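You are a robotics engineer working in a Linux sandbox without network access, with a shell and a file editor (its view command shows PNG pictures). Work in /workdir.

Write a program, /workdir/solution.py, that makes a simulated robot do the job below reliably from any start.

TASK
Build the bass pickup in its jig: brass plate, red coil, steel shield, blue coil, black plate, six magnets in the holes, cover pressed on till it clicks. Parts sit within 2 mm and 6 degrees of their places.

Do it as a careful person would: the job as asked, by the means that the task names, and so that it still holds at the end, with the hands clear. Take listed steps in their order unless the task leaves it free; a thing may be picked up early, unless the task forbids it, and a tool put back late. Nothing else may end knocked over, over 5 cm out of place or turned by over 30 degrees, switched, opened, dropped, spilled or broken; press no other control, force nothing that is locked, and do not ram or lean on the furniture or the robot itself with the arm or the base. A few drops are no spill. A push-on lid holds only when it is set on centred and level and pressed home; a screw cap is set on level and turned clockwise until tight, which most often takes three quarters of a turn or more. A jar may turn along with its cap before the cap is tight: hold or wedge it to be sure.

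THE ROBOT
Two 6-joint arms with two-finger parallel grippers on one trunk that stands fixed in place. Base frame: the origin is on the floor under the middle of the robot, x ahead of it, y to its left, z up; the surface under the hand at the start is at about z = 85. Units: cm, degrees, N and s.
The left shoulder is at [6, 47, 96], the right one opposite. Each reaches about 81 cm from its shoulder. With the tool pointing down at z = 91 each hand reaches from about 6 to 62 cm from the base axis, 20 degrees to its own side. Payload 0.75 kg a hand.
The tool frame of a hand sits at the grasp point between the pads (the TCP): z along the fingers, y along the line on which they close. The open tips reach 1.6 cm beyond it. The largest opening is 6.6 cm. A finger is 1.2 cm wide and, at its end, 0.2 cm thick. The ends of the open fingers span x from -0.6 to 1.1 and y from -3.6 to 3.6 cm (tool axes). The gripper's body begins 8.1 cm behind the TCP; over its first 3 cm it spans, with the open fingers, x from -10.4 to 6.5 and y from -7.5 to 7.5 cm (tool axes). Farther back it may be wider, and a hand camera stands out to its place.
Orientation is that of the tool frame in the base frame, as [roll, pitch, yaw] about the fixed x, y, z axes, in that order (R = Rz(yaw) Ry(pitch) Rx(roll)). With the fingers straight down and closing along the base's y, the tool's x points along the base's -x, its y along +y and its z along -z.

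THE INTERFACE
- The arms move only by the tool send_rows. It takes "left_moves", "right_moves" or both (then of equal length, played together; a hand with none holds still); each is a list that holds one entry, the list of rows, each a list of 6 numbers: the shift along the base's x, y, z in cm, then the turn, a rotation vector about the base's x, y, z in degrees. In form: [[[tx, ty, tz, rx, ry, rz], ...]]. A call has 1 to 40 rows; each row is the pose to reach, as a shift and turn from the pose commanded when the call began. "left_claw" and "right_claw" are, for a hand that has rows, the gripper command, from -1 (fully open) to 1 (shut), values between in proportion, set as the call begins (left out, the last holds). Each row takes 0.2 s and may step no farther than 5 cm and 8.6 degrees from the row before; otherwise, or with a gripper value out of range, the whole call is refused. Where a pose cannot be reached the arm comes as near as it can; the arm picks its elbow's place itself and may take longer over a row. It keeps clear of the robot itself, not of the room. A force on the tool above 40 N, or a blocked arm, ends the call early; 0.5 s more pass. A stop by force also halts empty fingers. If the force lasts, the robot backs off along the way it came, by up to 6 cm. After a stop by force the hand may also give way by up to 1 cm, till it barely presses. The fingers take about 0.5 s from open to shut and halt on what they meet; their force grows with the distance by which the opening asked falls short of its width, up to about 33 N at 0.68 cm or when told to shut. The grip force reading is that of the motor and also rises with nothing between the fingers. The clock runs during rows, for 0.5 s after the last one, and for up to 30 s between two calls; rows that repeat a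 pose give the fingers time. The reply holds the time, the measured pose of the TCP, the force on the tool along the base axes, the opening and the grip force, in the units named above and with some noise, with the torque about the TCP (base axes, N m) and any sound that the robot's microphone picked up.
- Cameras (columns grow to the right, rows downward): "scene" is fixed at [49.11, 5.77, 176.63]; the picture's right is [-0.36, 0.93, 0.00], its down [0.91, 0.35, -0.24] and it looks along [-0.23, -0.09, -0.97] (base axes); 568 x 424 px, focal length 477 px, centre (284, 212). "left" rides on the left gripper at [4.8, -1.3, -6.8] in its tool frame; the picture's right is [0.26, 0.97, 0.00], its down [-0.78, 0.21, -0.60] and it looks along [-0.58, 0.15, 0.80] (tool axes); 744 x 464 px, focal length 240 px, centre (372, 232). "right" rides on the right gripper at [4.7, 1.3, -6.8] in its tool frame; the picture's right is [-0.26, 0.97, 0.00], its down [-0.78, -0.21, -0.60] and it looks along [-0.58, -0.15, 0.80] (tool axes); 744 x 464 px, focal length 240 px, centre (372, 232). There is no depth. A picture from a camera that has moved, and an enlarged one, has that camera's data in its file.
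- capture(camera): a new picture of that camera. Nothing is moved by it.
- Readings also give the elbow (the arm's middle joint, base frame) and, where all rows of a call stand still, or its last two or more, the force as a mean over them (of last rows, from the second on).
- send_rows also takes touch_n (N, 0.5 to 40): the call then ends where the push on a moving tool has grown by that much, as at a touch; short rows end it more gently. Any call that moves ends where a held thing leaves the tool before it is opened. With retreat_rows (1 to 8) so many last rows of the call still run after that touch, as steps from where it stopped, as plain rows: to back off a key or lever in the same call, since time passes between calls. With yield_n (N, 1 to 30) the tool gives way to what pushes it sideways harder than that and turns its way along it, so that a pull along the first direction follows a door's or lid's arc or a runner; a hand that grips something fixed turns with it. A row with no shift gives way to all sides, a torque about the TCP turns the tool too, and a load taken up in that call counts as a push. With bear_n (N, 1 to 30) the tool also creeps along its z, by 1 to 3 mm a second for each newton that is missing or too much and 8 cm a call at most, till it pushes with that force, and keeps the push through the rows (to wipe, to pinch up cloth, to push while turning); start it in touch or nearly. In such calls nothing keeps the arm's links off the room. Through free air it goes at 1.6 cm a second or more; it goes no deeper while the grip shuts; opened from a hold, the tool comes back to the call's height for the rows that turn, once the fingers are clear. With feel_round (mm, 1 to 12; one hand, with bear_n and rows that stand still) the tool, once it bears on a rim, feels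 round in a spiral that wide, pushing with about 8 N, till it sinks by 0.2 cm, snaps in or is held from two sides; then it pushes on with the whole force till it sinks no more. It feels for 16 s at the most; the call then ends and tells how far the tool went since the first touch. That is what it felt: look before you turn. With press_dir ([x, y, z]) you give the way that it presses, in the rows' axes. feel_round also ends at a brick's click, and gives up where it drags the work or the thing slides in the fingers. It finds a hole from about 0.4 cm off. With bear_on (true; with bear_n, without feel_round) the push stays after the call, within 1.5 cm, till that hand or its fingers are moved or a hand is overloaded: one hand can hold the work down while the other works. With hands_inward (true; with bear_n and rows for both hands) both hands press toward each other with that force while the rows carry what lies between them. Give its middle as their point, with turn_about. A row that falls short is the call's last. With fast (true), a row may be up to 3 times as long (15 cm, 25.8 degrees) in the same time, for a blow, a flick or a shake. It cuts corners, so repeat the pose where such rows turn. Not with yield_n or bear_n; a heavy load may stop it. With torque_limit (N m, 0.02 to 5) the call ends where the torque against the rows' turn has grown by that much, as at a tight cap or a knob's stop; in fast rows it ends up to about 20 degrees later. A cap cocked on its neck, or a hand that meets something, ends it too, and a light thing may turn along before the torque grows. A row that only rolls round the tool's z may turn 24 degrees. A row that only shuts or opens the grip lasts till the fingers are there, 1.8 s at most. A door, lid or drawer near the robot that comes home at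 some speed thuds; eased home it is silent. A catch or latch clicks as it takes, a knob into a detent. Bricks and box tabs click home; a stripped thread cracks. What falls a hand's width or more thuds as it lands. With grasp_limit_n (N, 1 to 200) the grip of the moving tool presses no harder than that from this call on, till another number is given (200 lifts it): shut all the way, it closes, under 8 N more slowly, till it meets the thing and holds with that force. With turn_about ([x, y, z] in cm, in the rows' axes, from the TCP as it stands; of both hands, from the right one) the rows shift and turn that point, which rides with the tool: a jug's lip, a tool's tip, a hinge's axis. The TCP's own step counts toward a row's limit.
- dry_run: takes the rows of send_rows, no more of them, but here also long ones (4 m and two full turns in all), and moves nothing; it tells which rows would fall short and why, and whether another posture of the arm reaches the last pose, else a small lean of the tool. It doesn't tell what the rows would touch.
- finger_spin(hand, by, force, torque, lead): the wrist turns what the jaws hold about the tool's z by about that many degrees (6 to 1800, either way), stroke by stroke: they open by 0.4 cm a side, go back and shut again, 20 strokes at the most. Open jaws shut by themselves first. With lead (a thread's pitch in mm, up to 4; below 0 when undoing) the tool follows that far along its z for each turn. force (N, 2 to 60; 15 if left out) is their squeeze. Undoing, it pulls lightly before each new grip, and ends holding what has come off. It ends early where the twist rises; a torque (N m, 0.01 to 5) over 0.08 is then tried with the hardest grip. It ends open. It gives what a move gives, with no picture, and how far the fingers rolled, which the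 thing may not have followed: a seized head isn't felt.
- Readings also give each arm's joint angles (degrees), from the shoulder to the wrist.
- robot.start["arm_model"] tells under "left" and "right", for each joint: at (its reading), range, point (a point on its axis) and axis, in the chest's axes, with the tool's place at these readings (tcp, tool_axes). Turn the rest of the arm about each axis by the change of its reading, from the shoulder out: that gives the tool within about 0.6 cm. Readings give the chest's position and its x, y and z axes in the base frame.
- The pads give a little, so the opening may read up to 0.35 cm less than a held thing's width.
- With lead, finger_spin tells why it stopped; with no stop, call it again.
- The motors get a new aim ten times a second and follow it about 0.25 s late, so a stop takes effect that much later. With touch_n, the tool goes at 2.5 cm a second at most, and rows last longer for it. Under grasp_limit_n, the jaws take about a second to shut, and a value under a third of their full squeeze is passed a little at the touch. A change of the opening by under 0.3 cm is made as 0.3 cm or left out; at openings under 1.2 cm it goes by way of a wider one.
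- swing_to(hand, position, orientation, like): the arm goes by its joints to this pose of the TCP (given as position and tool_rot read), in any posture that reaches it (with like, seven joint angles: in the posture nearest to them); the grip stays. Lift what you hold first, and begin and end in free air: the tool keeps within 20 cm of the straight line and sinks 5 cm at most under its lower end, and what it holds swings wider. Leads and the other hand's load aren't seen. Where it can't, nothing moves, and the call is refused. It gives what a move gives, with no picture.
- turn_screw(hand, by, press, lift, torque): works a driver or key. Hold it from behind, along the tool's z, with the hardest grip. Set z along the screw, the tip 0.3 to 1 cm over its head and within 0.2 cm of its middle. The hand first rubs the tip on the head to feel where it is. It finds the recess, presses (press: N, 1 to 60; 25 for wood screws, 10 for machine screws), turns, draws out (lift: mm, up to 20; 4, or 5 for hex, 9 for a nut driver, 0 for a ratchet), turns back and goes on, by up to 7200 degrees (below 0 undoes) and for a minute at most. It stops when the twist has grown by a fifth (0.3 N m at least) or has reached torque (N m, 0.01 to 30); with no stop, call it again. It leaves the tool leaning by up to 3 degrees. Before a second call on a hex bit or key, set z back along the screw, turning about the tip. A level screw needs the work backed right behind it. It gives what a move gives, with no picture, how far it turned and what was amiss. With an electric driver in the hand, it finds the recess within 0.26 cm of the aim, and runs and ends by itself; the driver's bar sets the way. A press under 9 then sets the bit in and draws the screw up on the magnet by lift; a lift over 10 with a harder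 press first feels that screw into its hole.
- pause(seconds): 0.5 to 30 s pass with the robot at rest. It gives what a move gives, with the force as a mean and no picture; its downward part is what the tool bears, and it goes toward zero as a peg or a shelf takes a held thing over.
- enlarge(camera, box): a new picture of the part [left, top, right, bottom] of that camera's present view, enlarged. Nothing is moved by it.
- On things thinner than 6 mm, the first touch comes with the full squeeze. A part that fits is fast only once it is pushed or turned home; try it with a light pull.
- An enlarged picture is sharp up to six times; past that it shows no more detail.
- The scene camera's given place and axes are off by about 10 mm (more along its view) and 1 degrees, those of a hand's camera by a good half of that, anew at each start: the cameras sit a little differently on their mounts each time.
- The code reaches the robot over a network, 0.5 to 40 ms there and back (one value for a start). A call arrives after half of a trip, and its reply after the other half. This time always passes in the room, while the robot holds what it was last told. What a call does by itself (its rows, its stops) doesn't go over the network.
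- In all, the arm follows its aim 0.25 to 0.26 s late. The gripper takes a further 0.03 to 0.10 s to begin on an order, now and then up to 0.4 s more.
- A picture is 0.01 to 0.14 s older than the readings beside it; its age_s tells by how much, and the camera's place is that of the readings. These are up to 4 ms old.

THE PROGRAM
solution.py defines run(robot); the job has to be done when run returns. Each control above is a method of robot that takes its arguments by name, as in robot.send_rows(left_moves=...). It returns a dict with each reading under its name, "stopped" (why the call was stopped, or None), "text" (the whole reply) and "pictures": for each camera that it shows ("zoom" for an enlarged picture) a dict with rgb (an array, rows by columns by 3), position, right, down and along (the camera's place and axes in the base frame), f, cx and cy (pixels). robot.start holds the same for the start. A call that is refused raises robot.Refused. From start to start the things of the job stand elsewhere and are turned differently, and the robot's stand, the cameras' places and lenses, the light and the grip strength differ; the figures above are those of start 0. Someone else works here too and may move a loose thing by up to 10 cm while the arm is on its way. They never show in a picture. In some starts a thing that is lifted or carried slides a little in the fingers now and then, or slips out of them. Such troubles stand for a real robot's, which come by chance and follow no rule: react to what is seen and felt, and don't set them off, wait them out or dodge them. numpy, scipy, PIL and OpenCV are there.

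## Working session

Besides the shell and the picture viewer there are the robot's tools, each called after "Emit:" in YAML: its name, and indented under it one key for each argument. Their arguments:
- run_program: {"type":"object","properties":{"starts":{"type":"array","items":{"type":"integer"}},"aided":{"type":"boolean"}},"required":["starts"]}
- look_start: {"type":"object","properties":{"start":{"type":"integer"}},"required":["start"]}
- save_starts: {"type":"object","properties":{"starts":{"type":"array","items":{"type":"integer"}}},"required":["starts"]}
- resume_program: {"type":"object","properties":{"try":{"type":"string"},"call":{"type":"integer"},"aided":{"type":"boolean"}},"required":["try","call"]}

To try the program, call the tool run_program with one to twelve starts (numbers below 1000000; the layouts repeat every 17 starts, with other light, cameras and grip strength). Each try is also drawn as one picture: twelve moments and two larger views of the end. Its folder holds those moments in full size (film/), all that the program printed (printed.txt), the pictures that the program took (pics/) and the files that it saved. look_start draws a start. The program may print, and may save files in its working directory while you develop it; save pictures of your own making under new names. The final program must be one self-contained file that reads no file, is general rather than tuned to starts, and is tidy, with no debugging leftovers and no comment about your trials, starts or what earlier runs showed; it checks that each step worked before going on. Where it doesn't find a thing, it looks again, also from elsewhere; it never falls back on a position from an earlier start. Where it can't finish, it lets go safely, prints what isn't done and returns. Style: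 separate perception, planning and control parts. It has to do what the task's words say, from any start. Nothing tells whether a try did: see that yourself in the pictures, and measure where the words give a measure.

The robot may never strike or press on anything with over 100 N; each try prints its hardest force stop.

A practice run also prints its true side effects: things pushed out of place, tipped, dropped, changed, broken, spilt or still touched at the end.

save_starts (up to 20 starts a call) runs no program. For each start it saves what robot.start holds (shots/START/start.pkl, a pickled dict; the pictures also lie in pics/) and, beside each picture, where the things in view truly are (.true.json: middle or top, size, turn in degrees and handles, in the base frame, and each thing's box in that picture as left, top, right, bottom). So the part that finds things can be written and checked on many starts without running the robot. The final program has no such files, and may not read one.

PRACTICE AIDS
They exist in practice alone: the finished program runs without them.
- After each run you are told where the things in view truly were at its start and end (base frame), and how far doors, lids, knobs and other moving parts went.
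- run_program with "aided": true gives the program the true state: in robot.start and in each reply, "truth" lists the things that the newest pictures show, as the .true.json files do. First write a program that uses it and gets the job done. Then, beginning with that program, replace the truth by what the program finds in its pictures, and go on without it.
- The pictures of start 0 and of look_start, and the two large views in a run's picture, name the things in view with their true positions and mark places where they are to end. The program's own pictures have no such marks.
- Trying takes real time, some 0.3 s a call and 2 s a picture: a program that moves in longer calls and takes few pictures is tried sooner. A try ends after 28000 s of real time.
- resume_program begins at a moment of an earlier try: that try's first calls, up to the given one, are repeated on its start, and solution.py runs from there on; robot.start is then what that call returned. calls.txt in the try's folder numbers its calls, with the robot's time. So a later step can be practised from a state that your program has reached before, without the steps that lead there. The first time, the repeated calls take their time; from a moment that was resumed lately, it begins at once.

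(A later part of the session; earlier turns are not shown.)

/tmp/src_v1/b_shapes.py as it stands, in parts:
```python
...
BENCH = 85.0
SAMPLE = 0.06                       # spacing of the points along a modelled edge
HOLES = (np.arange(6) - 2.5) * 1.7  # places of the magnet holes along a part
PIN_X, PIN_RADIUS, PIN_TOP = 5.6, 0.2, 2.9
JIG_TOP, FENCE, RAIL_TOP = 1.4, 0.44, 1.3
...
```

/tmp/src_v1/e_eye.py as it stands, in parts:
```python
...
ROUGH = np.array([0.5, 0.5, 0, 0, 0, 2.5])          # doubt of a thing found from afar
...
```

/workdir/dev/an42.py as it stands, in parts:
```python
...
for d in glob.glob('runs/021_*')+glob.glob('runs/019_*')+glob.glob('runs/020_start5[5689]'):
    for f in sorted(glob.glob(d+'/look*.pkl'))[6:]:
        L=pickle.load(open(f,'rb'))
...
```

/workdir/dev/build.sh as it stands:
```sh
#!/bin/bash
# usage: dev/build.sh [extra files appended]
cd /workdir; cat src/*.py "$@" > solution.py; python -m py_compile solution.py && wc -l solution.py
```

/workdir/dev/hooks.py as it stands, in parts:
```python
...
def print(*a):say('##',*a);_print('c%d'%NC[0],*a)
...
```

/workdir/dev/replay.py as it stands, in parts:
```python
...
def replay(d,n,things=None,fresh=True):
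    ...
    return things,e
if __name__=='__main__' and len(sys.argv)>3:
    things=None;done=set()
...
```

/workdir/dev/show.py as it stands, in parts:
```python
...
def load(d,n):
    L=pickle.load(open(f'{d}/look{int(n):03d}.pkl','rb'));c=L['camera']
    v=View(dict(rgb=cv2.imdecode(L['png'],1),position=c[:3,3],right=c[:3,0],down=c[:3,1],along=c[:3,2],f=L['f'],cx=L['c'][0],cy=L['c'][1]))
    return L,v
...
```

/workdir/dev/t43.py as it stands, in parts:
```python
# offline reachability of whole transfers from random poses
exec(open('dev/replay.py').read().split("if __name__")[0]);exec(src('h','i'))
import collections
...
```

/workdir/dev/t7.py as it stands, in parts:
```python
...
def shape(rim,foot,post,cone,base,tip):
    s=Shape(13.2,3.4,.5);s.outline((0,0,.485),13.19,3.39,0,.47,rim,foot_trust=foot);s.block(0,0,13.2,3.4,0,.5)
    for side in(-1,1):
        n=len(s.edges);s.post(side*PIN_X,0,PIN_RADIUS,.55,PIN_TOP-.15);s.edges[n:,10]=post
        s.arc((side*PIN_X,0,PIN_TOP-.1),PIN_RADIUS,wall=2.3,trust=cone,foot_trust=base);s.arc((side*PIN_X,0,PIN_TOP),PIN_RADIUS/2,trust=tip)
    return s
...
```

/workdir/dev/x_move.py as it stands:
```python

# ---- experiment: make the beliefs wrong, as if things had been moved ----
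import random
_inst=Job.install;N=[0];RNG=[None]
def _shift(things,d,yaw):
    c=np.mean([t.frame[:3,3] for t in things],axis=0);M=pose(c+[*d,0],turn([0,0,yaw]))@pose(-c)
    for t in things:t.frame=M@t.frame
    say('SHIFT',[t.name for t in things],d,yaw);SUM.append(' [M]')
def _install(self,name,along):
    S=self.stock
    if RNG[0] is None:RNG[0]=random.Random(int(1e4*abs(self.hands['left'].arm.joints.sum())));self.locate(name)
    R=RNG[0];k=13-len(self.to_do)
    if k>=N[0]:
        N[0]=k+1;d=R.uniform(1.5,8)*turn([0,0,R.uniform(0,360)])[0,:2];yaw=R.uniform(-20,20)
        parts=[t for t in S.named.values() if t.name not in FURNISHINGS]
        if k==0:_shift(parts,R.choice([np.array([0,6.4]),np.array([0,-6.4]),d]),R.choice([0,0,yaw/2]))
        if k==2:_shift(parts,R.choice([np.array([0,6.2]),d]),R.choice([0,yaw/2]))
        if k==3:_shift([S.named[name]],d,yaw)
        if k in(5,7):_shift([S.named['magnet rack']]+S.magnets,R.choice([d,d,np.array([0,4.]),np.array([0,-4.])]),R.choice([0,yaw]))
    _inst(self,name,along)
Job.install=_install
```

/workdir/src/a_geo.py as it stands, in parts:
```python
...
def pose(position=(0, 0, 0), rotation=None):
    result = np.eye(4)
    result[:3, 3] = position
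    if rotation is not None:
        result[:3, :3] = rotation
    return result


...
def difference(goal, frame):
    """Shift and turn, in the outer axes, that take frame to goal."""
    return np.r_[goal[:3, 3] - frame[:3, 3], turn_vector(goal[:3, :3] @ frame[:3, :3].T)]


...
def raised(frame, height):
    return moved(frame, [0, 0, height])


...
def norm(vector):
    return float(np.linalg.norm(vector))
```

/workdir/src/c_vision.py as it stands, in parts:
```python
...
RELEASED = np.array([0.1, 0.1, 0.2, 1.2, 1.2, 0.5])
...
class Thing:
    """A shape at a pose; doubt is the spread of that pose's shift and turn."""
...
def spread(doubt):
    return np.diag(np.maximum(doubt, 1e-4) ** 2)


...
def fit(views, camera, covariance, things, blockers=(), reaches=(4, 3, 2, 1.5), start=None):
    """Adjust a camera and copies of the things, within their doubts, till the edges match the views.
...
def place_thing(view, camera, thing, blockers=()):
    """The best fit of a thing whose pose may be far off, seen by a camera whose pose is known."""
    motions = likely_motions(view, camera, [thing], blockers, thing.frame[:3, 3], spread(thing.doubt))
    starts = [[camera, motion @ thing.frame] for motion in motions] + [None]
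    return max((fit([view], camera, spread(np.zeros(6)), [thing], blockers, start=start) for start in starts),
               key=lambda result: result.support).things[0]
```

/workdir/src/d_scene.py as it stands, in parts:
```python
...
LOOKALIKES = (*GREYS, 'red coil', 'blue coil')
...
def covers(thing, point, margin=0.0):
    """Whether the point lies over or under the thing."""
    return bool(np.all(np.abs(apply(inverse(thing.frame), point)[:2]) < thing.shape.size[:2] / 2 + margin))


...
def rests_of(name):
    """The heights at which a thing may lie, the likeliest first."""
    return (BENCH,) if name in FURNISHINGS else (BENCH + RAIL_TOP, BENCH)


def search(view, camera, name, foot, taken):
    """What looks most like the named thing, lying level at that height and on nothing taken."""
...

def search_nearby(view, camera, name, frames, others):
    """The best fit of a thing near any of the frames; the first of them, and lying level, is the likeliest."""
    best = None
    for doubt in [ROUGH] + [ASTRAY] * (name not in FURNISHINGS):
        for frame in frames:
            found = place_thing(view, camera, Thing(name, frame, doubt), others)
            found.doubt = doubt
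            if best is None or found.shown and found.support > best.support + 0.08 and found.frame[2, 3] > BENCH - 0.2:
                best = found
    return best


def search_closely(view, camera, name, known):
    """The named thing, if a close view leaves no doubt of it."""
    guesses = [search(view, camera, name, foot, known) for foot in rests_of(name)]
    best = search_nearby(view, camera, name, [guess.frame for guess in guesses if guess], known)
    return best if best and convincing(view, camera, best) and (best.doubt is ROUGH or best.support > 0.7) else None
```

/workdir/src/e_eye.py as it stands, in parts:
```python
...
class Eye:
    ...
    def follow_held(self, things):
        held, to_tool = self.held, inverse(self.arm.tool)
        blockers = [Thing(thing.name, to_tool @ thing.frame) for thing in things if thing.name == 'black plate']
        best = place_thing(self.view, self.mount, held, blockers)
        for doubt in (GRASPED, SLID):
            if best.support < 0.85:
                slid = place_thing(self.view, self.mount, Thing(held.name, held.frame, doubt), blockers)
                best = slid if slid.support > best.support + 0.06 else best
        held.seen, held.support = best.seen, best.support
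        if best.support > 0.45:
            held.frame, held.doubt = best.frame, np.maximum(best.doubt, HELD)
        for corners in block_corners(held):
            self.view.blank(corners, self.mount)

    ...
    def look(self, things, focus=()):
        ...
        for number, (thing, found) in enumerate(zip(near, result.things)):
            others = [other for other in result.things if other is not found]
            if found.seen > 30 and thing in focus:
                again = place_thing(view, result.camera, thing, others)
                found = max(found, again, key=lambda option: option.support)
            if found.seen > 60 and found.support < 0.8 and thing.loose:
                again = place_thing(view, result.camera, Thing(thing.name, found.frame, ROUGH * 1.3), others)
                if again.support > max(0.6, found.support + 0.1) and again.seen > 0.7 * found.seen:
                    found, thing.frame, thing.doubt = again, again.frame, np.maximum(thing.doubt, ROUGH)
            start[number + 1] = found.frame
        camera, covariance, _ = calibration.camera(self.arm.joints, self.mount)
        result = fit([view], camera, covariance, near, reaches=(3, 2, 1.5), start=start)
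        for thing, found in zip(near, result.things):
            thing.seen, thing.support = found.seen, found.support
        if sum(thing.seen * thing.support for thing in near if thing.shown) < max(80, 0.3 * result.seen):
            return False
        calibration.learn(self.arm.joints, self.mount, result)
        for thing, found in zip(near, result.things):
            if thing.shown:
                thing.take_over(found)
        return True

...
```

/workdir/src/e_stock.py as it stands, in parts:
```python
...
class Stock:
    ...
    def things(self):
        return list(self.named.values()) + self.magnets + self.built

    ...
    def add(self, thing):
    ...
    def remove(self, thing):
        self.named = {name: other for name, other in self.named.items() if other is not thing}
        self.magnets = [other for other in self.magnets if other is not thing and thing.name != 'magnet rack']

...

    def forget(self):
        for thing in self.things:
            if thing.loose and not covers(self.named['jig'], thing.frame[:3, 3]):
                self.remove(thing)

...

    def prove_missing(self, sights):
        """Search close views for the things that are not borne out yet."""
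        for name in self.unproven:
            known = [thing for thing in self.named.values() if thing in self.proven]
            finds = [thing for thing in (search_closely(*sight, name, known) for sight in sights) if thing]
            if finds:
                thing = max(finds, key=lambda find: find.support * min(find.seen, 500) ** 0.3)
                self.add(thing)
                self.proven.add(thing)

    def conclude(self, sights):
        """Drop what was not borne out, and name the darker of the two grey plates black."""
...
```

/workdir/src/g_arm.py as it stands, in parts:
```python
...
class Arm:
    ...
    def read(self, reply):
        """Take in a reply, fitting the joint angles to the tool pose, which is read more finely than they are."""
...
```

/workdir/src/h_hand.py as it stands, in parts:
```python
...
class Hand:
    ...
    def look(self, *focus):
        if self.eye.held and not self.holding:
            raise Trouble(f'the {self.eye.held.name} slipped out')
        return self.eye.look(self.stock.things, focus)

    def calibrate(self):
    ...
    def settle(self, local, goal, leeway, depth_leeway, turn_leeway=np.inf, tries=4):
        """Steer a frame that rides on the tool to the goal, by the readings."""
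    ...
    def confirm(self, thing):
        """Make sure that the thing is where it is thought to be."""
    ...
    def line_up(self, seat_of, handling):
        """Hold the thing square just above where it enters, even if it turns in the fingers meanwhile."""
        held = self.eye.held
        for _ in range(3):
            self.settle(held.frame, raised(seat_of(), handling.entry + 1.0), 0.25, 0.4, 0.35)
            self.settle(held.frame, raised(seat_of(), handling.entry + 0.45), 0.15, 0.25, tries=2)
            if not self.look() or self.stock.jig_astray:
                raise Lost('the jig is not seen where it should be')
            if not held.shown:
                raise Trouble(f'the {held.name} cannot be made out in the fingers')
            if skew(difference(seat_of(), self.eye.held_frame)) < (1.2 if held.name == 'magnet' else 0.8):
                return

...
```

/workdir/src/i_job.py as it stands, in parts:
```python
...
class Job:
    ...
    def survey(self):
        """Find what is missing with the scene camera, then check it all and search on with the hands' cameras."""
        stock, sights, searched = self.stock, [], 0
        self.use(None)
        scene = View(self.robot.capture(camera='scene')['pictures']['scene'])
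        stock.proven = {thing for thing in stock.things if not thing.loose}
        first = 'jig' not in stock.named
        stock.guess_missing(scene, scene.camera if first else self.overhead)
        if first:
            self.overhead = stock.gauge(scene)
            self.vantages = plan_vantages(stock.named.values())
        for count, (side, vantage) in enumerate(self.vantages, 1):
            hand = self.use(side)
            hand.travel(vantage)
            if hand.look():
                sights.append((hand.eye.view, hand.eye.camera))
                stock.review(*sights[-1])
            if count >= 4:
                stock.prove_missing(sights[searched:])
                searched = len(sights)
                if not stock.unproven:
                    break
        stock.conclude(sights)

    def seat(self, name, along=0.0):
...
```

```bash
cd /workdir && python - <<'E'
def sub(p,a,b):
    s=open(p).read();assert s.count(a)==1,(p,a);open(p,'w').write(s.replace(a,b))
sub('src/b_shapes.py','''HOLES = (np.arange(6) - 2.5) * 1.7  # places of the magnet holes along a part
''','''PITCH = 1.7                         # of the magnet holes
HOLES = (np.arange(6) - 2.5) * PITCH
''')
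sub('src/d_scene.py','''def search_nearby(view''','''def count_holes(view, camera, thing, others):
    """A row of holes also matches whole holes farther along; gives the fit that the thing's ends bear out too."""
    if thing.name not in (*LOOKALIKES, 'cover'):
        return thing
    shifted = [Thing(thing.name, thing.frame @ pose([count * PITCH, 0, 0]), RELEASED) for count in (-3, -2, -1, 1, 2, 3)]
    best = max((fit([view], camera, spread(np.zeros(6)), [option], others).things[0] for option in shifted),
               key=lambda option: option.support * (option.seen > 0.5 * thing.seen))
    return best if best.support > max(0.6, thing.support + 0.04) else thing


def search_nearby(view''')
sub('src/d_scene.py','''            found = place_thing(view, camera, Thing(name, frame, doubt), others)
''','''            found = count_holes(view, camera, place_thing(view, camera, Thing(name, frame, doubt), others), others)
''')
sub('src/d_scene.py','''def search_closely(view, camera, name, known):
    """The named thing, if a close view leaves no doubt of it."""
    guesses = [search(view, camera, name, foot, known) for foot in rests_of(name)]
''','''def search_closely(view, camera, name, known, feet):
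    """The named thing, lying at about one of these heights, if a close view leaves no doubt of it."""
    guesses = [search(view, camera, name, foot, known) for foot in feet]
''')
sub('src/e_eye.py','''                best = slid if slid.support > best.support + 0.06 else best
''','''                best = slid if slid.support > best.support + 0.06 else best
        if best.support < 0.85:
            best = count_holes(self.view, self.mount, best, blockers)
''')
sub('src/e_eye.py','''                    found, thing.frame, thing.doubt = again, again.frame, np.maximum(thing.doubt, ROUGH)
''','''                    found, thing.frame, thing.doubt = again, again.frame, np.maximum(thing.doubt, ROUGH)
            if found.seen > 60 and (thing in focus or thing.loose and found.support < 0.8):
                again = count_holes(view, result.camera, found, others)
                if again is not found:
                    found, thing.frame, thing.doubt = again, again.frame, np.maximum(thing.doubt, RELEASED)
''')
sub('src/e_stock.py','''    def forget(self):
''','''    def weed(self, spared):
        """Forget the loose things that the latest look shows to be gone."""
        for thing in self.named.values():
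            if thing.loose and thing in self.proven and thing not in spared and thing.seen > 200 and thing.support < 0.45:
                self.remove(thing)

    def forget(self):
''')
sub('src/e_stock.py','''    def prove_missing(self, sights):
        """Search close views for the things that are not borne out yet."""
        for name in self.unproven:
            known = [thing for thing in self.named.values() if thing in self.proven]
            finds = [thing for thing in (search_closely(*sight, name, known) for sight in sights) if thing]
            if finds:
                thing = max(finds, key=lambda find: find.support * min(find.seen, 500) ** 0.3)
                self.add(thing)
                self.proven.add(thing)
''','''    def prove(self, finds):
        if any(finds):
            thing = max(filter(None, finds), key=lambda find: find.support * min(find.seen, 500) ** 0.3)
            self.add(thing)
            self.proven.add(thing)

    def prove_missing(self, sights):
        """Search close views for the things that are not borne out yet."""
        for name in self.unproven:
            known = [thing for thing in self.named.values() if thing in self.proven]
            self.prove([search_closely(*sight, name, known, rests_of(name)) for sight in sights])

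    def prove_on_jig(self, sights, name):
        """Search close views for a part that has come to lie on the jig, or on what is built in it."""
        top = max([BENCH + JIG_TOP] + [part.frame[2, 3] + part.shape.size[2] for part in self.built])
        others = [thing for thing in self.named.values() if thing.loose]
        finds = [search_closely(*sight, name, others, (top, top + 0.8)) for sight in sights]
        self.prove([find for find in finds if find and covers(self.named['jig'], find.frame[:3, 3], 1.0)
                    and find.frame[2, 3] > top - 0.15])
''')
sub('src/h_hand.py','''        return self.eye.look(self.stock.things, focus)
''','''        sensible = self.eye.look(self.stock.things, focus)
        if sensible:
            self.stock.weed(focus)
        return sensible
''')
sub('src/i_job.py','''        stock.conclude(sights)
''','''        if not first and self.to_do[0] in stock.unproven:
            stock.prove_on_jig(sights, self.to_do[0])
        stock.conclude(sights)
''')
E
grep -n "def take" -A16 src/h_hand.py
```

```text
95:    def take(self, thing, grip):
96-        arm, local = self.arm, inverse(grip.hold)
97-        thing.frame = spun(thing.frame, grip.take_yaw)
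98-        clear = max(0.4, thing.shape.blocks[0][1][2] - apply(grip.hold, TIP)[2])
99-        self.travel(raised(thing.frame @ grip.hold, clear + 5.0), opening=FULL_OPENING)
100-        self.confirm(thing)
101-        arm.move(raised(thing.frame @ grip.hold, clear + 1.8), opening=thing.shape.size[1] + 1.6)
102-        self.settle(local, raised(thing.frame, clear + 0.7), 0.25, 0.4, 1.0)
103-        self.confirm(thing)
104-        self.settle(local, raised(thing.frame, clear), 0.15, 0.3, tries=2)
105-        self.sink(local, raised(thing.frame, 0.45), stride=0.8)
106-        self.sink(local, thing.frame, stride=0.2)
107-        if difference(thing.frame, arm.tool @ local)[2] > 0.12:
108-            self.settle(local, raised(thing.frame, 0.15), 0.25, 0.15, tries=3)
109-        self.sink(local, thing.frame, stride=0.15)
110-        if difference(thing.frame, arm.tool @ local)[2] < -0.35:
111-            raise Trouble(f'the fingers do not get down beside the {thing.name}')
```

```bash
cd /workdir && python - <<'E'
def sub(p,a,b):
    s=open(p).read();assert s.count(a)==1,(p,a);open(p,'w').write(s.replace(a,b))
sub('src/h_hand.py','''        self.settle(local, raised(thing.frame, clear + 0.7), 0.25, 0.4, 1.0)
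        self.confirm(thing)
''','''        for _ in range(3):
            believed = thing.frame
            self.settle(local, raised(believed, clear + 0.7), 0.25, 0.4, 1.0)
            self.confirm(thing)
            if norm(difference(thing.frame, believed)[:3]) < 0.6:
                break
''')
E
cat > dev/t44.py <<'E'
exec(open('dev/replay.py').read().split("if __name__")[0])
_c=count_holes;M=[]
def count_holes(view,camera,thing,others):
    t0=time.time();r=_c(view,camera,thing,others)
    if thing.name in(*LOOKALIKES,'cover'):M.append(time.time()-t0)
    if r is not thing:print('   SWITCH',CUR,thing.name,'%.2f->%.2f'%(thing.support,r.support),difference(r.frame,thing.frame)[:3])
    return r
import io,contextlib
if sys.argv[1]=='all':
    for d in sys.argv[2:]:
        for f in sorted(glob.glob(d+'/look*.pkl')):
            L=pickle.load(open(f,'rb'));CUR=(d[-7:],L['n'])
            nm=L['held'][0] if L['held'] else L['things'][L['focus'][0]][0] if L['focus'] else ''
            if nm in(*LOOKALIKES,'cover'):
                with contextlib.redirect_stdout(io.StringIO()) as o:replay(d,L['n'])
                if 'SWITCH' in o.getvalue():print(o.getvalue())
    print(len(M),np.mean(M))
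else:
    for n in sys.argv[2:]:CUR=n;replay(sys.argv[1],int(n))
E
python dev/t44.py runs/025_start88 42 43 44 45 48; python dev/t44.py runs/025_start89 29 30 31 32 33; timeout 500 python dev/t44.py all runs/021_start6[1-4] & timeout 500 python dev/t44.py all runs/021_start6[5-8]; wait
```

```text
42 True 1.5s cov:886/97 blu:1610/19 bla:422/93
   SWITCH 43 blue coil 0.68->0.94 [-3.4  -0.14  0.01]
43 True 1.3s cov:787/98 blu:1690/93[-5.1  -0.19 -0.12] bla:557/93
   SWITCH 44 blue coil 0.79->0.97 [ 1.66 -0.02 -0.37]
44 True 0.8s jig:295/84 cov:535/99 bla:77/91 mag:72/79 bra:197/59 ste:257/93
   SWITCH 45 blue coil 0.79->0.94 [ 1.66 -0.02 -0.36]
45 True 0.7s jig:165/94 mag:145/83
   SWITCH 48 blue coil 0.80->0.96 [-0.04  1.7   0.01]
48 True 0.7s jig:452/94 mag:172/85 blu:1965/95[-0.12  1.7  -0.32] mag:67/90 mag:70/87 bra:279/38
   SWITCH 29 black plate 0.66->0.94 [-5.08  0.28 -0.09]
   SWITCH 29 steel shield 0.63->0.89 [-3.39  0.13 -0.11]
29 True 0.7s bla:475/95[-5.08  0.4   0.41] ste:635/89[-5.02  0.55 -0.22]
   SWITCH 30 steel shield 0.73->0.92 [-1.7   0.08 -0.03]
30 True 1.6s bla:387/86 ste:822/90[-3.44  0.18 -0.15]
   SWITCH 31 steel shield 0.54->0.81 [ 1.7  -0.    0.06]
31 True 1.0s bla:227/21 jig:355/86 bra:253/62 red:410/97
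   SWITCH 32 steel shield 0.61->0.86 [1.7  0.   0.04]
32 True 1.1s bla:650/21 jig:165/97 bra:94/87 red:240/91
   SWITCH 33 steel shield 0.63->0.94 [1.7  0.   0.04]
33 True 1.2s bla:542/18 jig:478/97 bra:206/69
79 0.1101434592959247
   SWITCH ('start64', 29) black plate 0.68->0.78 [-1.73 -0.06 -0.07]
29 True 1.0s jig:281/95 bla:162/77[-1.68 -0.12  0.24] bra:151/86

97 0.10631231671756076
```

```bash
cd /workdir && python - <<'E'
def sub(p,a,b):
    s=open(p).read();assert s.count(a)==1,(p,a);open(p,'w').write(s.replace(a,b))
sub('src/d_scene.py',"""    if thing.name not in (*LOOKALIKES, 'cover'):
        return thing
""","""    if thing.name not in (*LOOKALIKES, 'cover') or thing.seen < 350:
        return thing
""")
sub('src/d_scene.py',"max(0.6, thing.support + 0.04)","max(0.72, thing.support + 0.07)")
sub('src/e_eye.py',"if found.seen > 60 and (thing in focus or thing.loose and found.support < 0.8):","if thing in focus or thing.loose and found.support < 0.8:")
E
timeout 570 python dev/t44.py all runs/021_start64 runs/019_start4[6-9] runs/024_start8[012] & timeout 570 python dev/t44.py all runs/019_start5[0-3] runs/024_start8[4-7]; wait
```

```text
449 0.03400640816890317
434 0.041707545930888795
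```

```bash
cd /workdir; dev/build.sh dev/hooks.py dev/x_move.py
```

```text
1926 solution.py
```

Emit:
run_program:
  starts: [88,89,96,97]
  aided: true

```text
start 88: the program ran to its end; ended at 844 s after 551 calls; force stops 0; side effects: none; picture: runs/026_start88/film.png
truly, at the start (base frame, cm): brass plate middle [47.4, 5.8, 87.7], turned 1.0 degrees; red coil middle [47.6, -7.0, 86.8], turned 1.0 degrees; steel shield middle [47.7, -13.2, 86.4], turned 1.0 degrees; blue coil middle [47.4, 12.2, 86.8], turned 1.0 degrees; black plate middle [47.5, -0.8, 86.4], turned 1.0 degrees; pole magnet middle [32.2, -9.9, 86.9], turned -81.0 degrees; pole magnet middle [32.8, -13.8, 86.9], turned -81.0 degrees; pole magnet middle [33.4, -17.8, 86.9], turned -81.0 degrees; pole magnet middle [36.0, -9.3, 86.9], turned -81.0 degrees; pole magnet middle [36.6, -13.3, 86.9], turned -81.0 degrees; pole magnet middle [37.2, -17.2, 86.9], turned -81.0 degrees; pickup cover middle [47.3, 18.8, 87.6], turned 1.0 degrees; magnet rack middle [34.7, -13.6, 85.7], turned -81.0 degrees; pickup parts rack middle [47.5, 2.6, 85.6], turned -89.0 degrees; sanding block middle [63.0, 4.0, 86.5], turned -10.0 degrees; felt buffing block middle [63.0, -8.0, 86.5], turned -78.0 degrees
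truly, at the end (base frame, cm): brass plate middle [34.6, 9.0, 87.8], turned -90.0 degrees; black plate middle [34.6, 9.0, 89.2], turned 90.0 degrees; pole magnet middle [34.6, 13.2, 88.3], turned -64.0 degrees; pole magnet middle [34.6, 6.4, 88.3], turned -77.0 degrees; pole magnet middle [34.6, 9.8, 88.3], turned -68.0 degrees; pole magnet middle [34.6, 11.5, 88.3], turned -67.0 degrees; pole magnet middle [34.6, 8.1, 88.3], turned -72.0 degrees; pole magnet middle [34.6, 4.7, 88.3], turned -66.0 degrees; pickup cover middle [34.6, 9.0, 88.3], turned -90.0 degrees; magnet rack middle [34.4, -13.6, 85.7], turned -84.0 degrees
c40 Trying again, as the fingers do not get down beside the brass plate.
c44 Trying again, as the brass plate is not where it was.
c129 Trying again, as the steel shield is not where it was.
c269 Trying again, as the magnet is not where it was.
c283 Trying again, as the magnet is not where it was.
c407 Trying again, as the magnet is not where it was.
c420 Trying again, as the magnet is not where it was.
c548 The pickup is built.
 [M] bra:wo red:o [M] ste:o [M] blu:o bla:o [M] mag:o mag:xo [M] mag:xxxxxo mag:o mag:o mag:o cov:o

start 89: the program ran to its end; ended at 732 s after 482 calls; force stops 0; side effects: none; picture: runs/026_start89/film.png
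truly, at the start (base frame, cm): brass plate middle [47.5, 6.2, 87.7], turned -2.0 degrees; red coil middle [47.0, -6.5, 86.8], turned -2.0 degrees; steel shield middle [46.8, -12.7, 86.4], turned -2.0 degrees; blue coil middle [47.7, 12.6, 86.8], turned -2.0 degrees; black plate middle [47.2, -0.3, 86.4], turned -2.0 degrees; pole magnet middle [31.4, -19.5, 86.9], turned -94.0 degrees; pole magnet middle [31.2, -23.5, 86.9], turned -94.0 degrees; pole magnet middle [30.9, -27.5, 86.9], turned -94.0 degrees; pole magnet middle [35.2, -19.7, 86.9], turned -94.0 degrees; pole magnet middle [35.0, -23.7, 86.9], turned -94.0 degrees; pole magnet middle [34.7, -27.7, 86.9], turned -94.0 degrees; pickup cover middle [48.0, 19.2, 87.6], turned -2.0 degrees; magnet rack middle [33.1, -23.6, 85.7], turned -94.0 degrees; pickup parts rack middle [47.4, 3.1, 85.6], turned -92.0 degrees; felt buffing block middle [63.0, -18.0, 86.5], turned -78.0 degrees; sanding block middle [63.0, -6.0, 86.5], turned -10.0 degrees
truly, at the end (base frame, cm): brass plate middle [34.6, -1.0, 87.8], turned -90.0 degrees; black plate middle [34.6, -1.0, 89.2], turned -90.0 degrees; pole magnet middle [34.6, 3.3, 88.3], turned -77.0 degrees; pole magnet middle [34.7, -3.5, 88.3], turned -81.0 degrees; pole magnet middle [34.6, -1.8, 88.3], turned -80.0 degrees; pole magnet middle [34.6, 1.6, 88.3], turned -73.0 degrees; pole magnet middle [34.7, -5.2, 88.3], turned -70.0 degrees; pole magnet middle [34.6, -0.1, 88.3], turned -69.0 degrees; pickup cover middle [34.6, -1.0, 88.3], turned -90.0 degrees; magnet rack middle [32.8, -23.4, 85.7], turned -91.0 degrees; wax tin lid middle [65.0, -28.0, 87.9], turned -90.0 degrees; wax tin middle [65.0, -28.0, 86.4], turned -90.0 degrees
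c25 Trying again, as the brass plate is not where it was.
c343 Trying again, as the magnet is not where it was.
c356 Trying again, as the magnet is not where it was.
c358 Trying again, as the magnet is not where it was.
c479 The pickup is built.
 [M] bra:o red:o [M] ste:o [M] blu:o bla:o [M] mag:o mag:o [M] mag:o mag:o mag:xo mag:o cov:o

start 96: the program crashed; ended at 504 s after 315 calls; force stops 0; side effects: none; picture: runs/026_start96/film.png
truly, at the start (base frame, cm): brass plate middle [42.2, 9.7, 87.7], turned 2.0 degrees; red coil middle [42.6, -3.1, 86.8], turned 2.0 degrees; steel shield middle [42.8, -9.3, 86.4], turned 2.0 degrees; blue coil middle [42.0, 16.1, 86.8], turned 2.0 degrees; black plate middle [42.4, 3.1, 86.4], turned 2.0 degrees; pole magnet middle [26.6, -4.5, 86.9], turned -87.0 degrees; pole magnet middle [26.8, -8.5, 86.9], turned -87.0 degrees; pole magnet middle [27.1, -12.5, 86.9], turned -87.0 degrees; pole magnet middle [30.4, -4.3, 86.9], turned -87.0 degrees; pole magnet middle [30.6, -8.3, 86.9], turned -87.0 degrees; pole magnet middle [30.8, -12.3, 86.9], turned -87.0 degrees; pickup cover middle [41.8, 22.7, 87.6], turned 2.0 degrees; magnet rack middle [28.7, -8.4, 85.7], turned -87.0 degrees; pickup parts rack middle [42.3, 6.5, 85.6], turned -88.0 degrees; sanding block middle [58.0, 4.0, 86.5], turned -10.0 degrees; felt buffing block middle [58.0, -8.0, 86.5], turned -78.0 degrees
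truly, at the end (base frame, cm): brass plate middle [29.6, 9.0, 87.8], turned -90.0 degrees; red coil middle [29.6, 9.0, 87.4], turned 90.0 degrees; steel shield middle [29.6, 9.0, 88.0], turned 90.0 degrees; blue coil middle [29.6, 9.0, 88.6], turned -90.0 degrees; black plate middle [29.6, 9.0, 89.2], turned -90.0 degrees; pole magnet middle [26.6, -4.4, 86.9], turned -87.0 degrees; pole magnet middle [29.6, 11.6, 88.3], turned -80.0 degrees; pole magnet middle [27.0, -12.4, 86.9], turned -87.0 degrees; pole magnet middle [30.4, -4.2, 86.9], turned -87.0 degrees; pole magnet middle [29.6, 13.3, 88.3], turned -79.0 degrees; pole magnet middle [30.8, -12.2, 86.9], turned -87.0 degrees; pickup cover middle [41.8, 22.7, 87.6], turned 2.0 degrees; pickup parts rack middle [42.3, 6.5, 85.6], turned -88.0 degrees; magnet rack middle [28.7, -8.3, 85.7], turned -87.0 degrees; sanding block middle [58.0, 4.0, 86.5], turned -10.0 degrees; felt buffing block middle [58.0, -8.0, 86.5], turned -78.0 degrees
c25 Trying again, as the brass plate is not where it was.
c126 Trying again, as the right hand was stopped: stopped in row 6 (right hand): the held thing left the tool; the commanded pose is now the measured one.
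c171 Trying again, as the blue coil is not where it was.
 [M] bra:o! red:xo [M] ste:o [M] blu:o bla:o [M] mag:o mag:o
Traceback (most recent call last):
  File "solution.py", line 1904, in run
    try:_run(Proxy(robot))
        ~~~~^^^^^^^^^^^^^^
  File "solution.py", line 1821, in run
    job.build()
    ~~~~~~~~~^^
  File "solution.py", line 1804, in build
    self.persist(self.install, 'magnet', along)
    ~~~~~~~~~~~~^^^^^^^^^^^^^^^^^^^^^^^^^^^^^^^
  File "solution.py", line 1790, in persist
    step(*arguments)
    ~~~~^^^^^^^^^^^^
  File "solution.py", line 1924, in _install
    if k in(5,7):_shift([S.named['magnet rack']]+S.magnets,R.choice([d,d,np.array([0,4.]),np.array([0,-4.])]),R.choice([0,yaw]))
                         ~~~~~~~^^^^^^^^^^^^^^^
KeyError: 'magnet rack'

start 97: the program ran to its end; ended at 756 s after 486 calls; force stops 0; side effects: none; picture: runs/026_start97/film.png
truly, at the start (base frame, cm): brass plate middle [42.1, 8.4, 87.7], turned -1.0 degrees; red coil middle [41.9, -4.4, 86.8], turned -1.0 degrees; steel shield middle [41.8, -10.6, 86.4], turned -1.0 degrees; blue coil middle [42.1, 14.8, 86.8], turned -1.0 degrees; black plate middle [42.0, 1.8, 86.4], turned -1.0 degrees; pole magnet middle [25.3, -7.0, 86.9], turned -88.0 degrees; pole magnet middle [25.4, -11.0, 86.9], turned -88.0 degrees; pole magnet middle [25.6, -15.0, 86.9], turned -88.0 degrees; pole magnet middle [29.1, -6.9, 86.9], turned -88.0 degrees; pole magnet middle [29.2, -10.9, 86.9], turned -88.0 degrees; pole magnet middle [29.3, -14.9, 86.9], turned -88.0 degrees; pickup cover middle [42.2, 21.4, 87.6], turned -1.0 degrees; magnet rack middle [27.3, -10.9, 85.7], turned -88.0 degrees; pickup parts rack middle [42.0, 5.2, 85.6], turned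 -91.0 degrees; felt buffing block middle [58.0, -8.0, 86.5], turned -78.0 degrees; wax tin lid middle [60.0, -18.0, 87.9], turned -90.0 degrees
truly, at the end (base frame, cm): brass plate middle [29.6, 9.0, 87.8], turned -90.0 degrees; black plate middle [29.6, 8.9, 89.2], turned -90.0 degrees; pole magnet middle [29.6, 8.1, 88.3], turned -74.0 degrees; pole magnet middle [29.6, 13.2, 88.3], turned -67.0 degrees; pole magnet middle [29.6, 6.4, 88.3], turned -84.0 degrees; pole magnet middle [29.6, 9.8, 88.3], turned -80.0 degrees; pole magnet middle [29.6, 11.5, 88.3], turned -73.0 degrees; pole magnet middle [29.6, 4.7, 88.3], turned -75.0 degrees; pickup cover middle [29.6, 9.0, 88.3], turned -90.0 degrees; magnet rack middle [27.3, -11.0, 85.7], turned -90.0 degrees; wax tin lid middle [60.0, -18.0, 87.9], turned -90.0 degrees; wax tin middle [60.0, -18.0, 86.4], turned -90.0 degrees
c28 Trying again, as the brass plate is not where it was.
c109 Trying again, as the steel shield is not where it was.
c168 Trying again, as the blue coil is not where it was.
c305 Trying again, as the magnet is not where it was.
c378 Trying again, as the magnet is not where it was.
c380 Trying again, as the magnet is not where it was.
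c483 The pickup is built.
 [M] bra:o red:o [M] ste:xo [M] blu:o bla:o [M] mag:o mag:o [M] mag:o mag:o mag:o mag:o cov:o
```

```bash
cd /workdir && grep -m1 -A16 "SHIFT" runs/026_start88/trace.txt | cut -c1-200; awk '/== take magnet/{n++} n==7' runs/026_start88/trace.txt | cut -c1-170 | head -60; grep -n "== take" runs/026_start88/trace.txt | tail -12
```

```text
SHIFT ['cover', 'blue coil', 'red coil', 'brass plate', 'black plate', 'steel shield'] [0.  6.4] 0
== take brass plate left tilt 0 c23 t=42
  L5 c25 l ok=0 d=[0. 0. 0. 0. 0. 0.] cov:576/22 blu:1222/12 red:1190/40 bra:770/31 bla:492/21 moved [0. 0. 0. 0. 0. 0.]
  closer brass plate 706/54 [-0.02  0.16 -1.41  4.66 -0.05  0.92]
  settle 0.25 n=1 [-0.08  0.11 -0.21  0.45  0.19 -0.18] 
  L6 c28 l ok=0 d=[0. 0. 0. 0. 0. 0.] cov:425/8 blu:1035/12 bra:908/54 bla:512/24 moved [0. 0. 0. 0. 0. 0.]
  closer brass plate 908/54 [0. 0. 0. 0. 0. 0.]
  settle 0.15 n=1 [ 0.02  0.09 -0.13  0.64  0.4   0.1 ] 
  sink n=5 [-0.01  0.09 -0.08  1.09  0.85  0.19] B
  sink n=3 [-0.03  0.09 -0.52  1.65  1.39  0.22] B
  sink n=3 [-0.06  0.09 -0.52  2.08  1.78  0.3 ] B
## Trying again, as the fingers do not get down beside the brass plate.
== take brass plate left tilt 0 c42 t=72
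  L7 c44 l ok=0 d=[0. 0. 0. 0. 0. 0.] cov:561/21 blu:1367/13 red:1037/50 bra:619/48 bla:452/23 moved [0. 0. 0. 0. 0. 0.]
  closer brass plate 619/48 [0. 0. 0. 0. 0. 0.]
## Trying again, as the brass plate is not where it was.
== survey c44 t=73
== take magnet right tilt 24 c418 t=668
  L100 c420 r ok=1 d=[ 0.04 -0.01  0.07  0.22  0.13  0.31] jig:173/90 mag:112/10 mag:147/9 moved [0. 0. 0. 0. 0. 0.]
  closer magnet 123/41 [-0.42 -1.44 -0.    0.   -0.   -0.  ]
## Trying again, as the magnet is not where it was.
137:== take black plate right tilt 30 c208 t=379
160:== take magnet left tilt 28 c240 t=423
183:== take magnet left tilt 28 c267 t=458
194:== take magnet left tilt 20 c281 t=494
198:== take magnet left tilt 26 c283 t=499
229:== take magnet right tilt 26 c324 t=547
290:== take magnet right tilt 24 c405 t=640
301:== take magnet right tilt 24 c418 t=668
305:== take magnet right tilt 24 c420 t=672
328:== take magnet right tilt 20 c447 t=707
352:== take magnet right tilt 16 c480 t=746
374:== take cover left tilt 0 c510 t=785
```

```bash
cd /workdir && sed -n 229,289p runs/026_start88/trace.txt | cut -c1-175; cat dev/an30.py | head -30
```

```text
== take magnet right tilt 26 c324 t=547
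  L74 c326 r ok=0 d=[0. 0. 0. 0. 0. 0.] mag:552/10 mag:133/21 mag:123/79 mag:183/4 mag:156/9 moved [ 0.22 -1.64 -0.    0.   -0.   -0.04]
  settle 0.25 n=1 [ 0.01 -0.01 -0.04 -0.21  0.15 -0.23] 
  L75 c329 r ok=0 d=[0. 0. 0. 0. 0. 0.] mag:680/11 mag:153/11 mag:143/78 mag:230/6 mag:192/10 moved [0. 0. 0. 0. 0. 0.]
  settle 0.15 n=1 [-0.03 -0.04 -0.12 -0.22  0.16 -0.26] 
  sink n=1 [-0.01 -0.    0.07 -0.23  0.13 -0.18] 
  sink n=2 [-0.01 -0.04  0.11 -0.26  0.11 -0.13] 
  sink n=0 [-0.01 -0.04  0.11 -0.26  0.11 -0.13] 
  shut: opening 0.81 force 32.7
== insert   c335 t=562
  L76 c337 r ok=1 d=[-0.    0.04  0.05  0.1  -0.04  0.04] jig:237/91 bla:765/88 held 110/74 [-0.11 -0.05 -0.21  0.24  1.62 -0.04]
  settle 0.25 n=1 [ 0.01  0.02 -0.03  0.47 -0.07  0.24] 
  settle 0.15 n=1 [-0.01 -0.02 -0.08  0.08 -0.05  0.15] 
  L77 c340 r ok=1 d=[ 0.    0.01  0.01  0.01 -0.08 -0.06] jig:357/87 bra:285/44 bla:862/82 held 107/50 [-0.01  0.   -0.01  0.18 -0.14 -0.05]
  settle 0.05 n=3 [ 0.   -0.01 -0.04 -0.17  0.33  0.28] 
  sink n=2 [-0.06 -0.1  -0.77 -1.    0.73  0.31] B
  L78 c346 r ok=1 d=[-0.05 -0.02  0.03  0.01 -0.03 -0.03] jig:375/88 bra:321/47 bla:940/63 held 120/49 [ 0.36  0.01 -0.23 -0.05  5.88  0.01]
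=> enter [0.79 0.87] 
  L79 c348 r ok=1 d=[ 0.01 -0.01  0.    0.08 -0.03 -0.02] jig:239/91 bla:775/84 held 111/88 [-0.37 -0.01  0.36  0.74 -6.97 -0.14]
  settle 0.25 n=1 [-0.    0.03 -0.09 -0.34  0.11 -0.12] 
  settle 0.15 n=1 [-0.02  0.11  0.06 -0.39  0.14 -0.08] 
  L80 c351 r ok=1 d=[-0.04  0.02 -0.03 -0.02 -0.03 -0.  ] jig:351/87 bla:842/63 held 110/73 [-0.02 -0.   -0.    0.09 -0.64 -0.04]
  settle 0.05 n=2 [ 0.02 -0.04  0.08 -1.05  0.6  -0.08] 
  sink n=2 [-0.09 -0.21 -0.69 -1.8   0.86 -0.07] B
  L81 c356 r ok=1 d=[ 0.   -0.05  0.03  0.    0.12  0.09] jig:342/88 bra:257/36 bla:890/66 held 110/84 [ 0.03 -0.   -0.01  0.11  0.62 -0.02]
=> enter [0.72 0.7 ] 
  L82 c359 r ok=1 d=[ 0.03  0.03  0.01  0.03 -0.02 -0.05] jig:159/92 bra:117/58 bla:752/87 held 115/81 [ 0.    0.01  0.    0.21  0.22 -0.06]
  settle 0.25 n=1 [ 0.07 -0.03  0.01  0.25  0.11 -0.  ] 
  settle 0.15 n=1 [ 0.04  0.   -0.05  0.1   0.19 -0.05] 
  L83 c362 r ok=1 d=[ 0.04  0.    0.   -0.03 -0.02  0.06] jig:320/88 bra:238/38 bla:820/84 held 112/83 [ 0.01 -0.    0.   -0.03  0.06  0.02]
  settle 0.05 n=3 [-0.01  0.04  0.08  0.15  0.18 -0.12] 
  sink n=2 [-0.05 -0.08 -0.62 -0.43  0.45 -0.08] B
  L84 c368 r ok=1 d=[-0.08 -0.02  0.01  0.16 -0.34 -0.04] jig:378/89 bra:268/55 bla:905/61 held 112/80 [-0.   -0.   -0.    0.    0.11  0.  ]
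=> enter [0.64 0.63] 
  L85 c370 r ok=1 d=[ 0.02 -0.04 -0.01 -0.02  0.04  0.  ] jig:272/89 bra:175/49 bla:760/68 held 115/78 [ 0.06  0.02 -0.06 -0.08  0.97  0.02]
  settle 0.25 n=2 [ 0.    0.02  0.    0.03 -0.1   0.26] 
  settle 0.15 n=1 [ 0.1   0.04 -0.14  0.04 -0.11  0.23] 
  L86 c374 r ok=1 d=[-0.01  0.03 -0.02  0.1  -0.04  0.11] jig:341/87 bla:840/64 held 120/74 [-0.01  0.   -0.01 -0.16 -0.08  0.05]
  settle 0.05 n=2 [ 0.02 -0.04  0.05  0.19 -0.34 -0.06] 
  sink n=2 [-0.12 -0.16 -0.69 -0.48  0.02 -0.08] B
  L87 c379 r ok=1 d=[-0.04  0.04  0.03  0.04 -0.06 -0.09] jig:316/87 bra:288/47 bla:910/75 held 117/81 [ 0.01 -0.    0.   -0.1   0.1   0.05]
=> enter [0.72 0.71] 
  L88 c382 r ok=1 d=[ 0.04 -0.01  0.   -0.01  0.1   0.12] jig:312/96 bla:675/84 held 120/80 [ 0.    0.01  0.01  0.18  0.07 -0.14]
  settle 0.25 n=1 [ 0.07  0.12  0.03  0.13  0.33 -0.16] 
  settle 0.15 n=1 [ 0.09  0.07  0.14 -0.28  0.43 -0.17] 
  L89 c385 r ok=1 d=[-0.02  0.02  0.01  0.03 -0.16 -0.09] jig:371/86 bra:292/29 bla:947/76 held 117/72 [ 0.   -0.   -0.   -0.06  0.07  0.05]
  settle 0.05 n=1 [-0.03 -0.04 -0.05 -0.87  0.86 -0.37] 
  sink n=2 [-0.06 -0.11 -0.68 -1.45  1.08 -0.45] B
  L90 c389 r ok=1 d=[-0.02 -0.01  0.03  0.03 -0.05 -0.09] jig:352/87 bra:308/46 bla:945/66 held 116/68 [-0.   -0.   -0.01 -0.11  0.12  0.12]
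=> enter [0.72 0.69] 
  L91 c391 r ok=1 d=[-0.02 -0.01  0.01 -0.03  0.07  0.03] jig:212/92 bla:790/83 held 117/72 [-0.    0.   -0.    0.08  0.11 -0.08]
  settle 0.25 n=1 [ 0.05  0.02 -0.07 -0.34  0.34 -0.14] 
  settle 0.15 n=1 [ 0.01 -0.02 -0.   -0.63  0.66 -0.31] 
  L92 c394 r ok=1 d=[-0.    0.   -0.03  0.   -0.01  0.01] jig:343/88 bra:285/39 bla:935/77 held 117/64 [ 0.02  0.01 -0.01 -0.2   0.44  0.05]
  settle 0.05 n=1 [-0.   -0.01 -0.03 -0.41  0.27 -0.41] 
  sink n=3 [-0.02  0.06  0.09 -0.88  0.57 -0.49] 
  L93 c399 r ok=1 d=[ 0.05  0.03  0.03 -0.18  0.57  0.  ] jig:413/88 bra:345/35 bla:1037/71 held 65/46 [-0.01 -0.03 -0.01 -0.19  0.26  0.05]
=> enter [-0.04 -0.05] 
  sink n=2 [ 0.04  0.04  0.06 -0.87 -0.24 -0.56] 
  L94 c403 r ok=1 d=[ 0.01 -0.   -0.01  0.04 -0.21  0.03] jig:438/89 mag:96/58 bra:380/47 bla:1080/67 moved [-0.02  0.02  0.07 -0.09 -0.21  0.  ]
=> inspect True [ 0.01  0.01  0.   -0.    0.   -0.  ]
import re,glob,collections,numpy as np
R=collections.defaultdict(list)
for f in sorted(glob.glob('runs/0[12][089]*/trace.txt')):
    for l in open(f):
        if l.startswith('== take'):nm=l.split()[2][:3]
        m=re.match(r'=> enter \[(.*)\]',l)
        if m:
            v=np.array(m.group(1).split(),float);R[nm].append(v)
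for k,v in R.items():
    v=np.array(v);b=v[v.max(1)>=.25]
    print(k,len(v),'failed',len(b),'one-ended',[list(map(float,x.round(1))) for x in b if np.ptp(x)>.3][:14])
```

```bash
cd /workdir && ls && wc -l src/*.py && cat dev/build.sh && ls tries 2>/dev/null | tail -5
```

```text
__pycache__
dev
pics
runs
shots
solution.py
src
src_bak18
src_bak19
src_bak21
src_bak23
start0
   87 src/a_geo.py
  163 src/b_shapes.py
  312 src/c_vision.py
  173 src/d_scene.py
  137 src/e_eye.py
  138 src/e_stock.py
  136 src/f_plan.py
  249 src/g_arm.py
  241 src/h_hand.py
  189 src/i_job.py
 1825 total
#!/bin/bash
# usage: dev/build.sh [extra files appended]
cd /workdir; cat src/*.py "$@" > solution.py; python -m py_compile solution.py && wc -l solution.py
```

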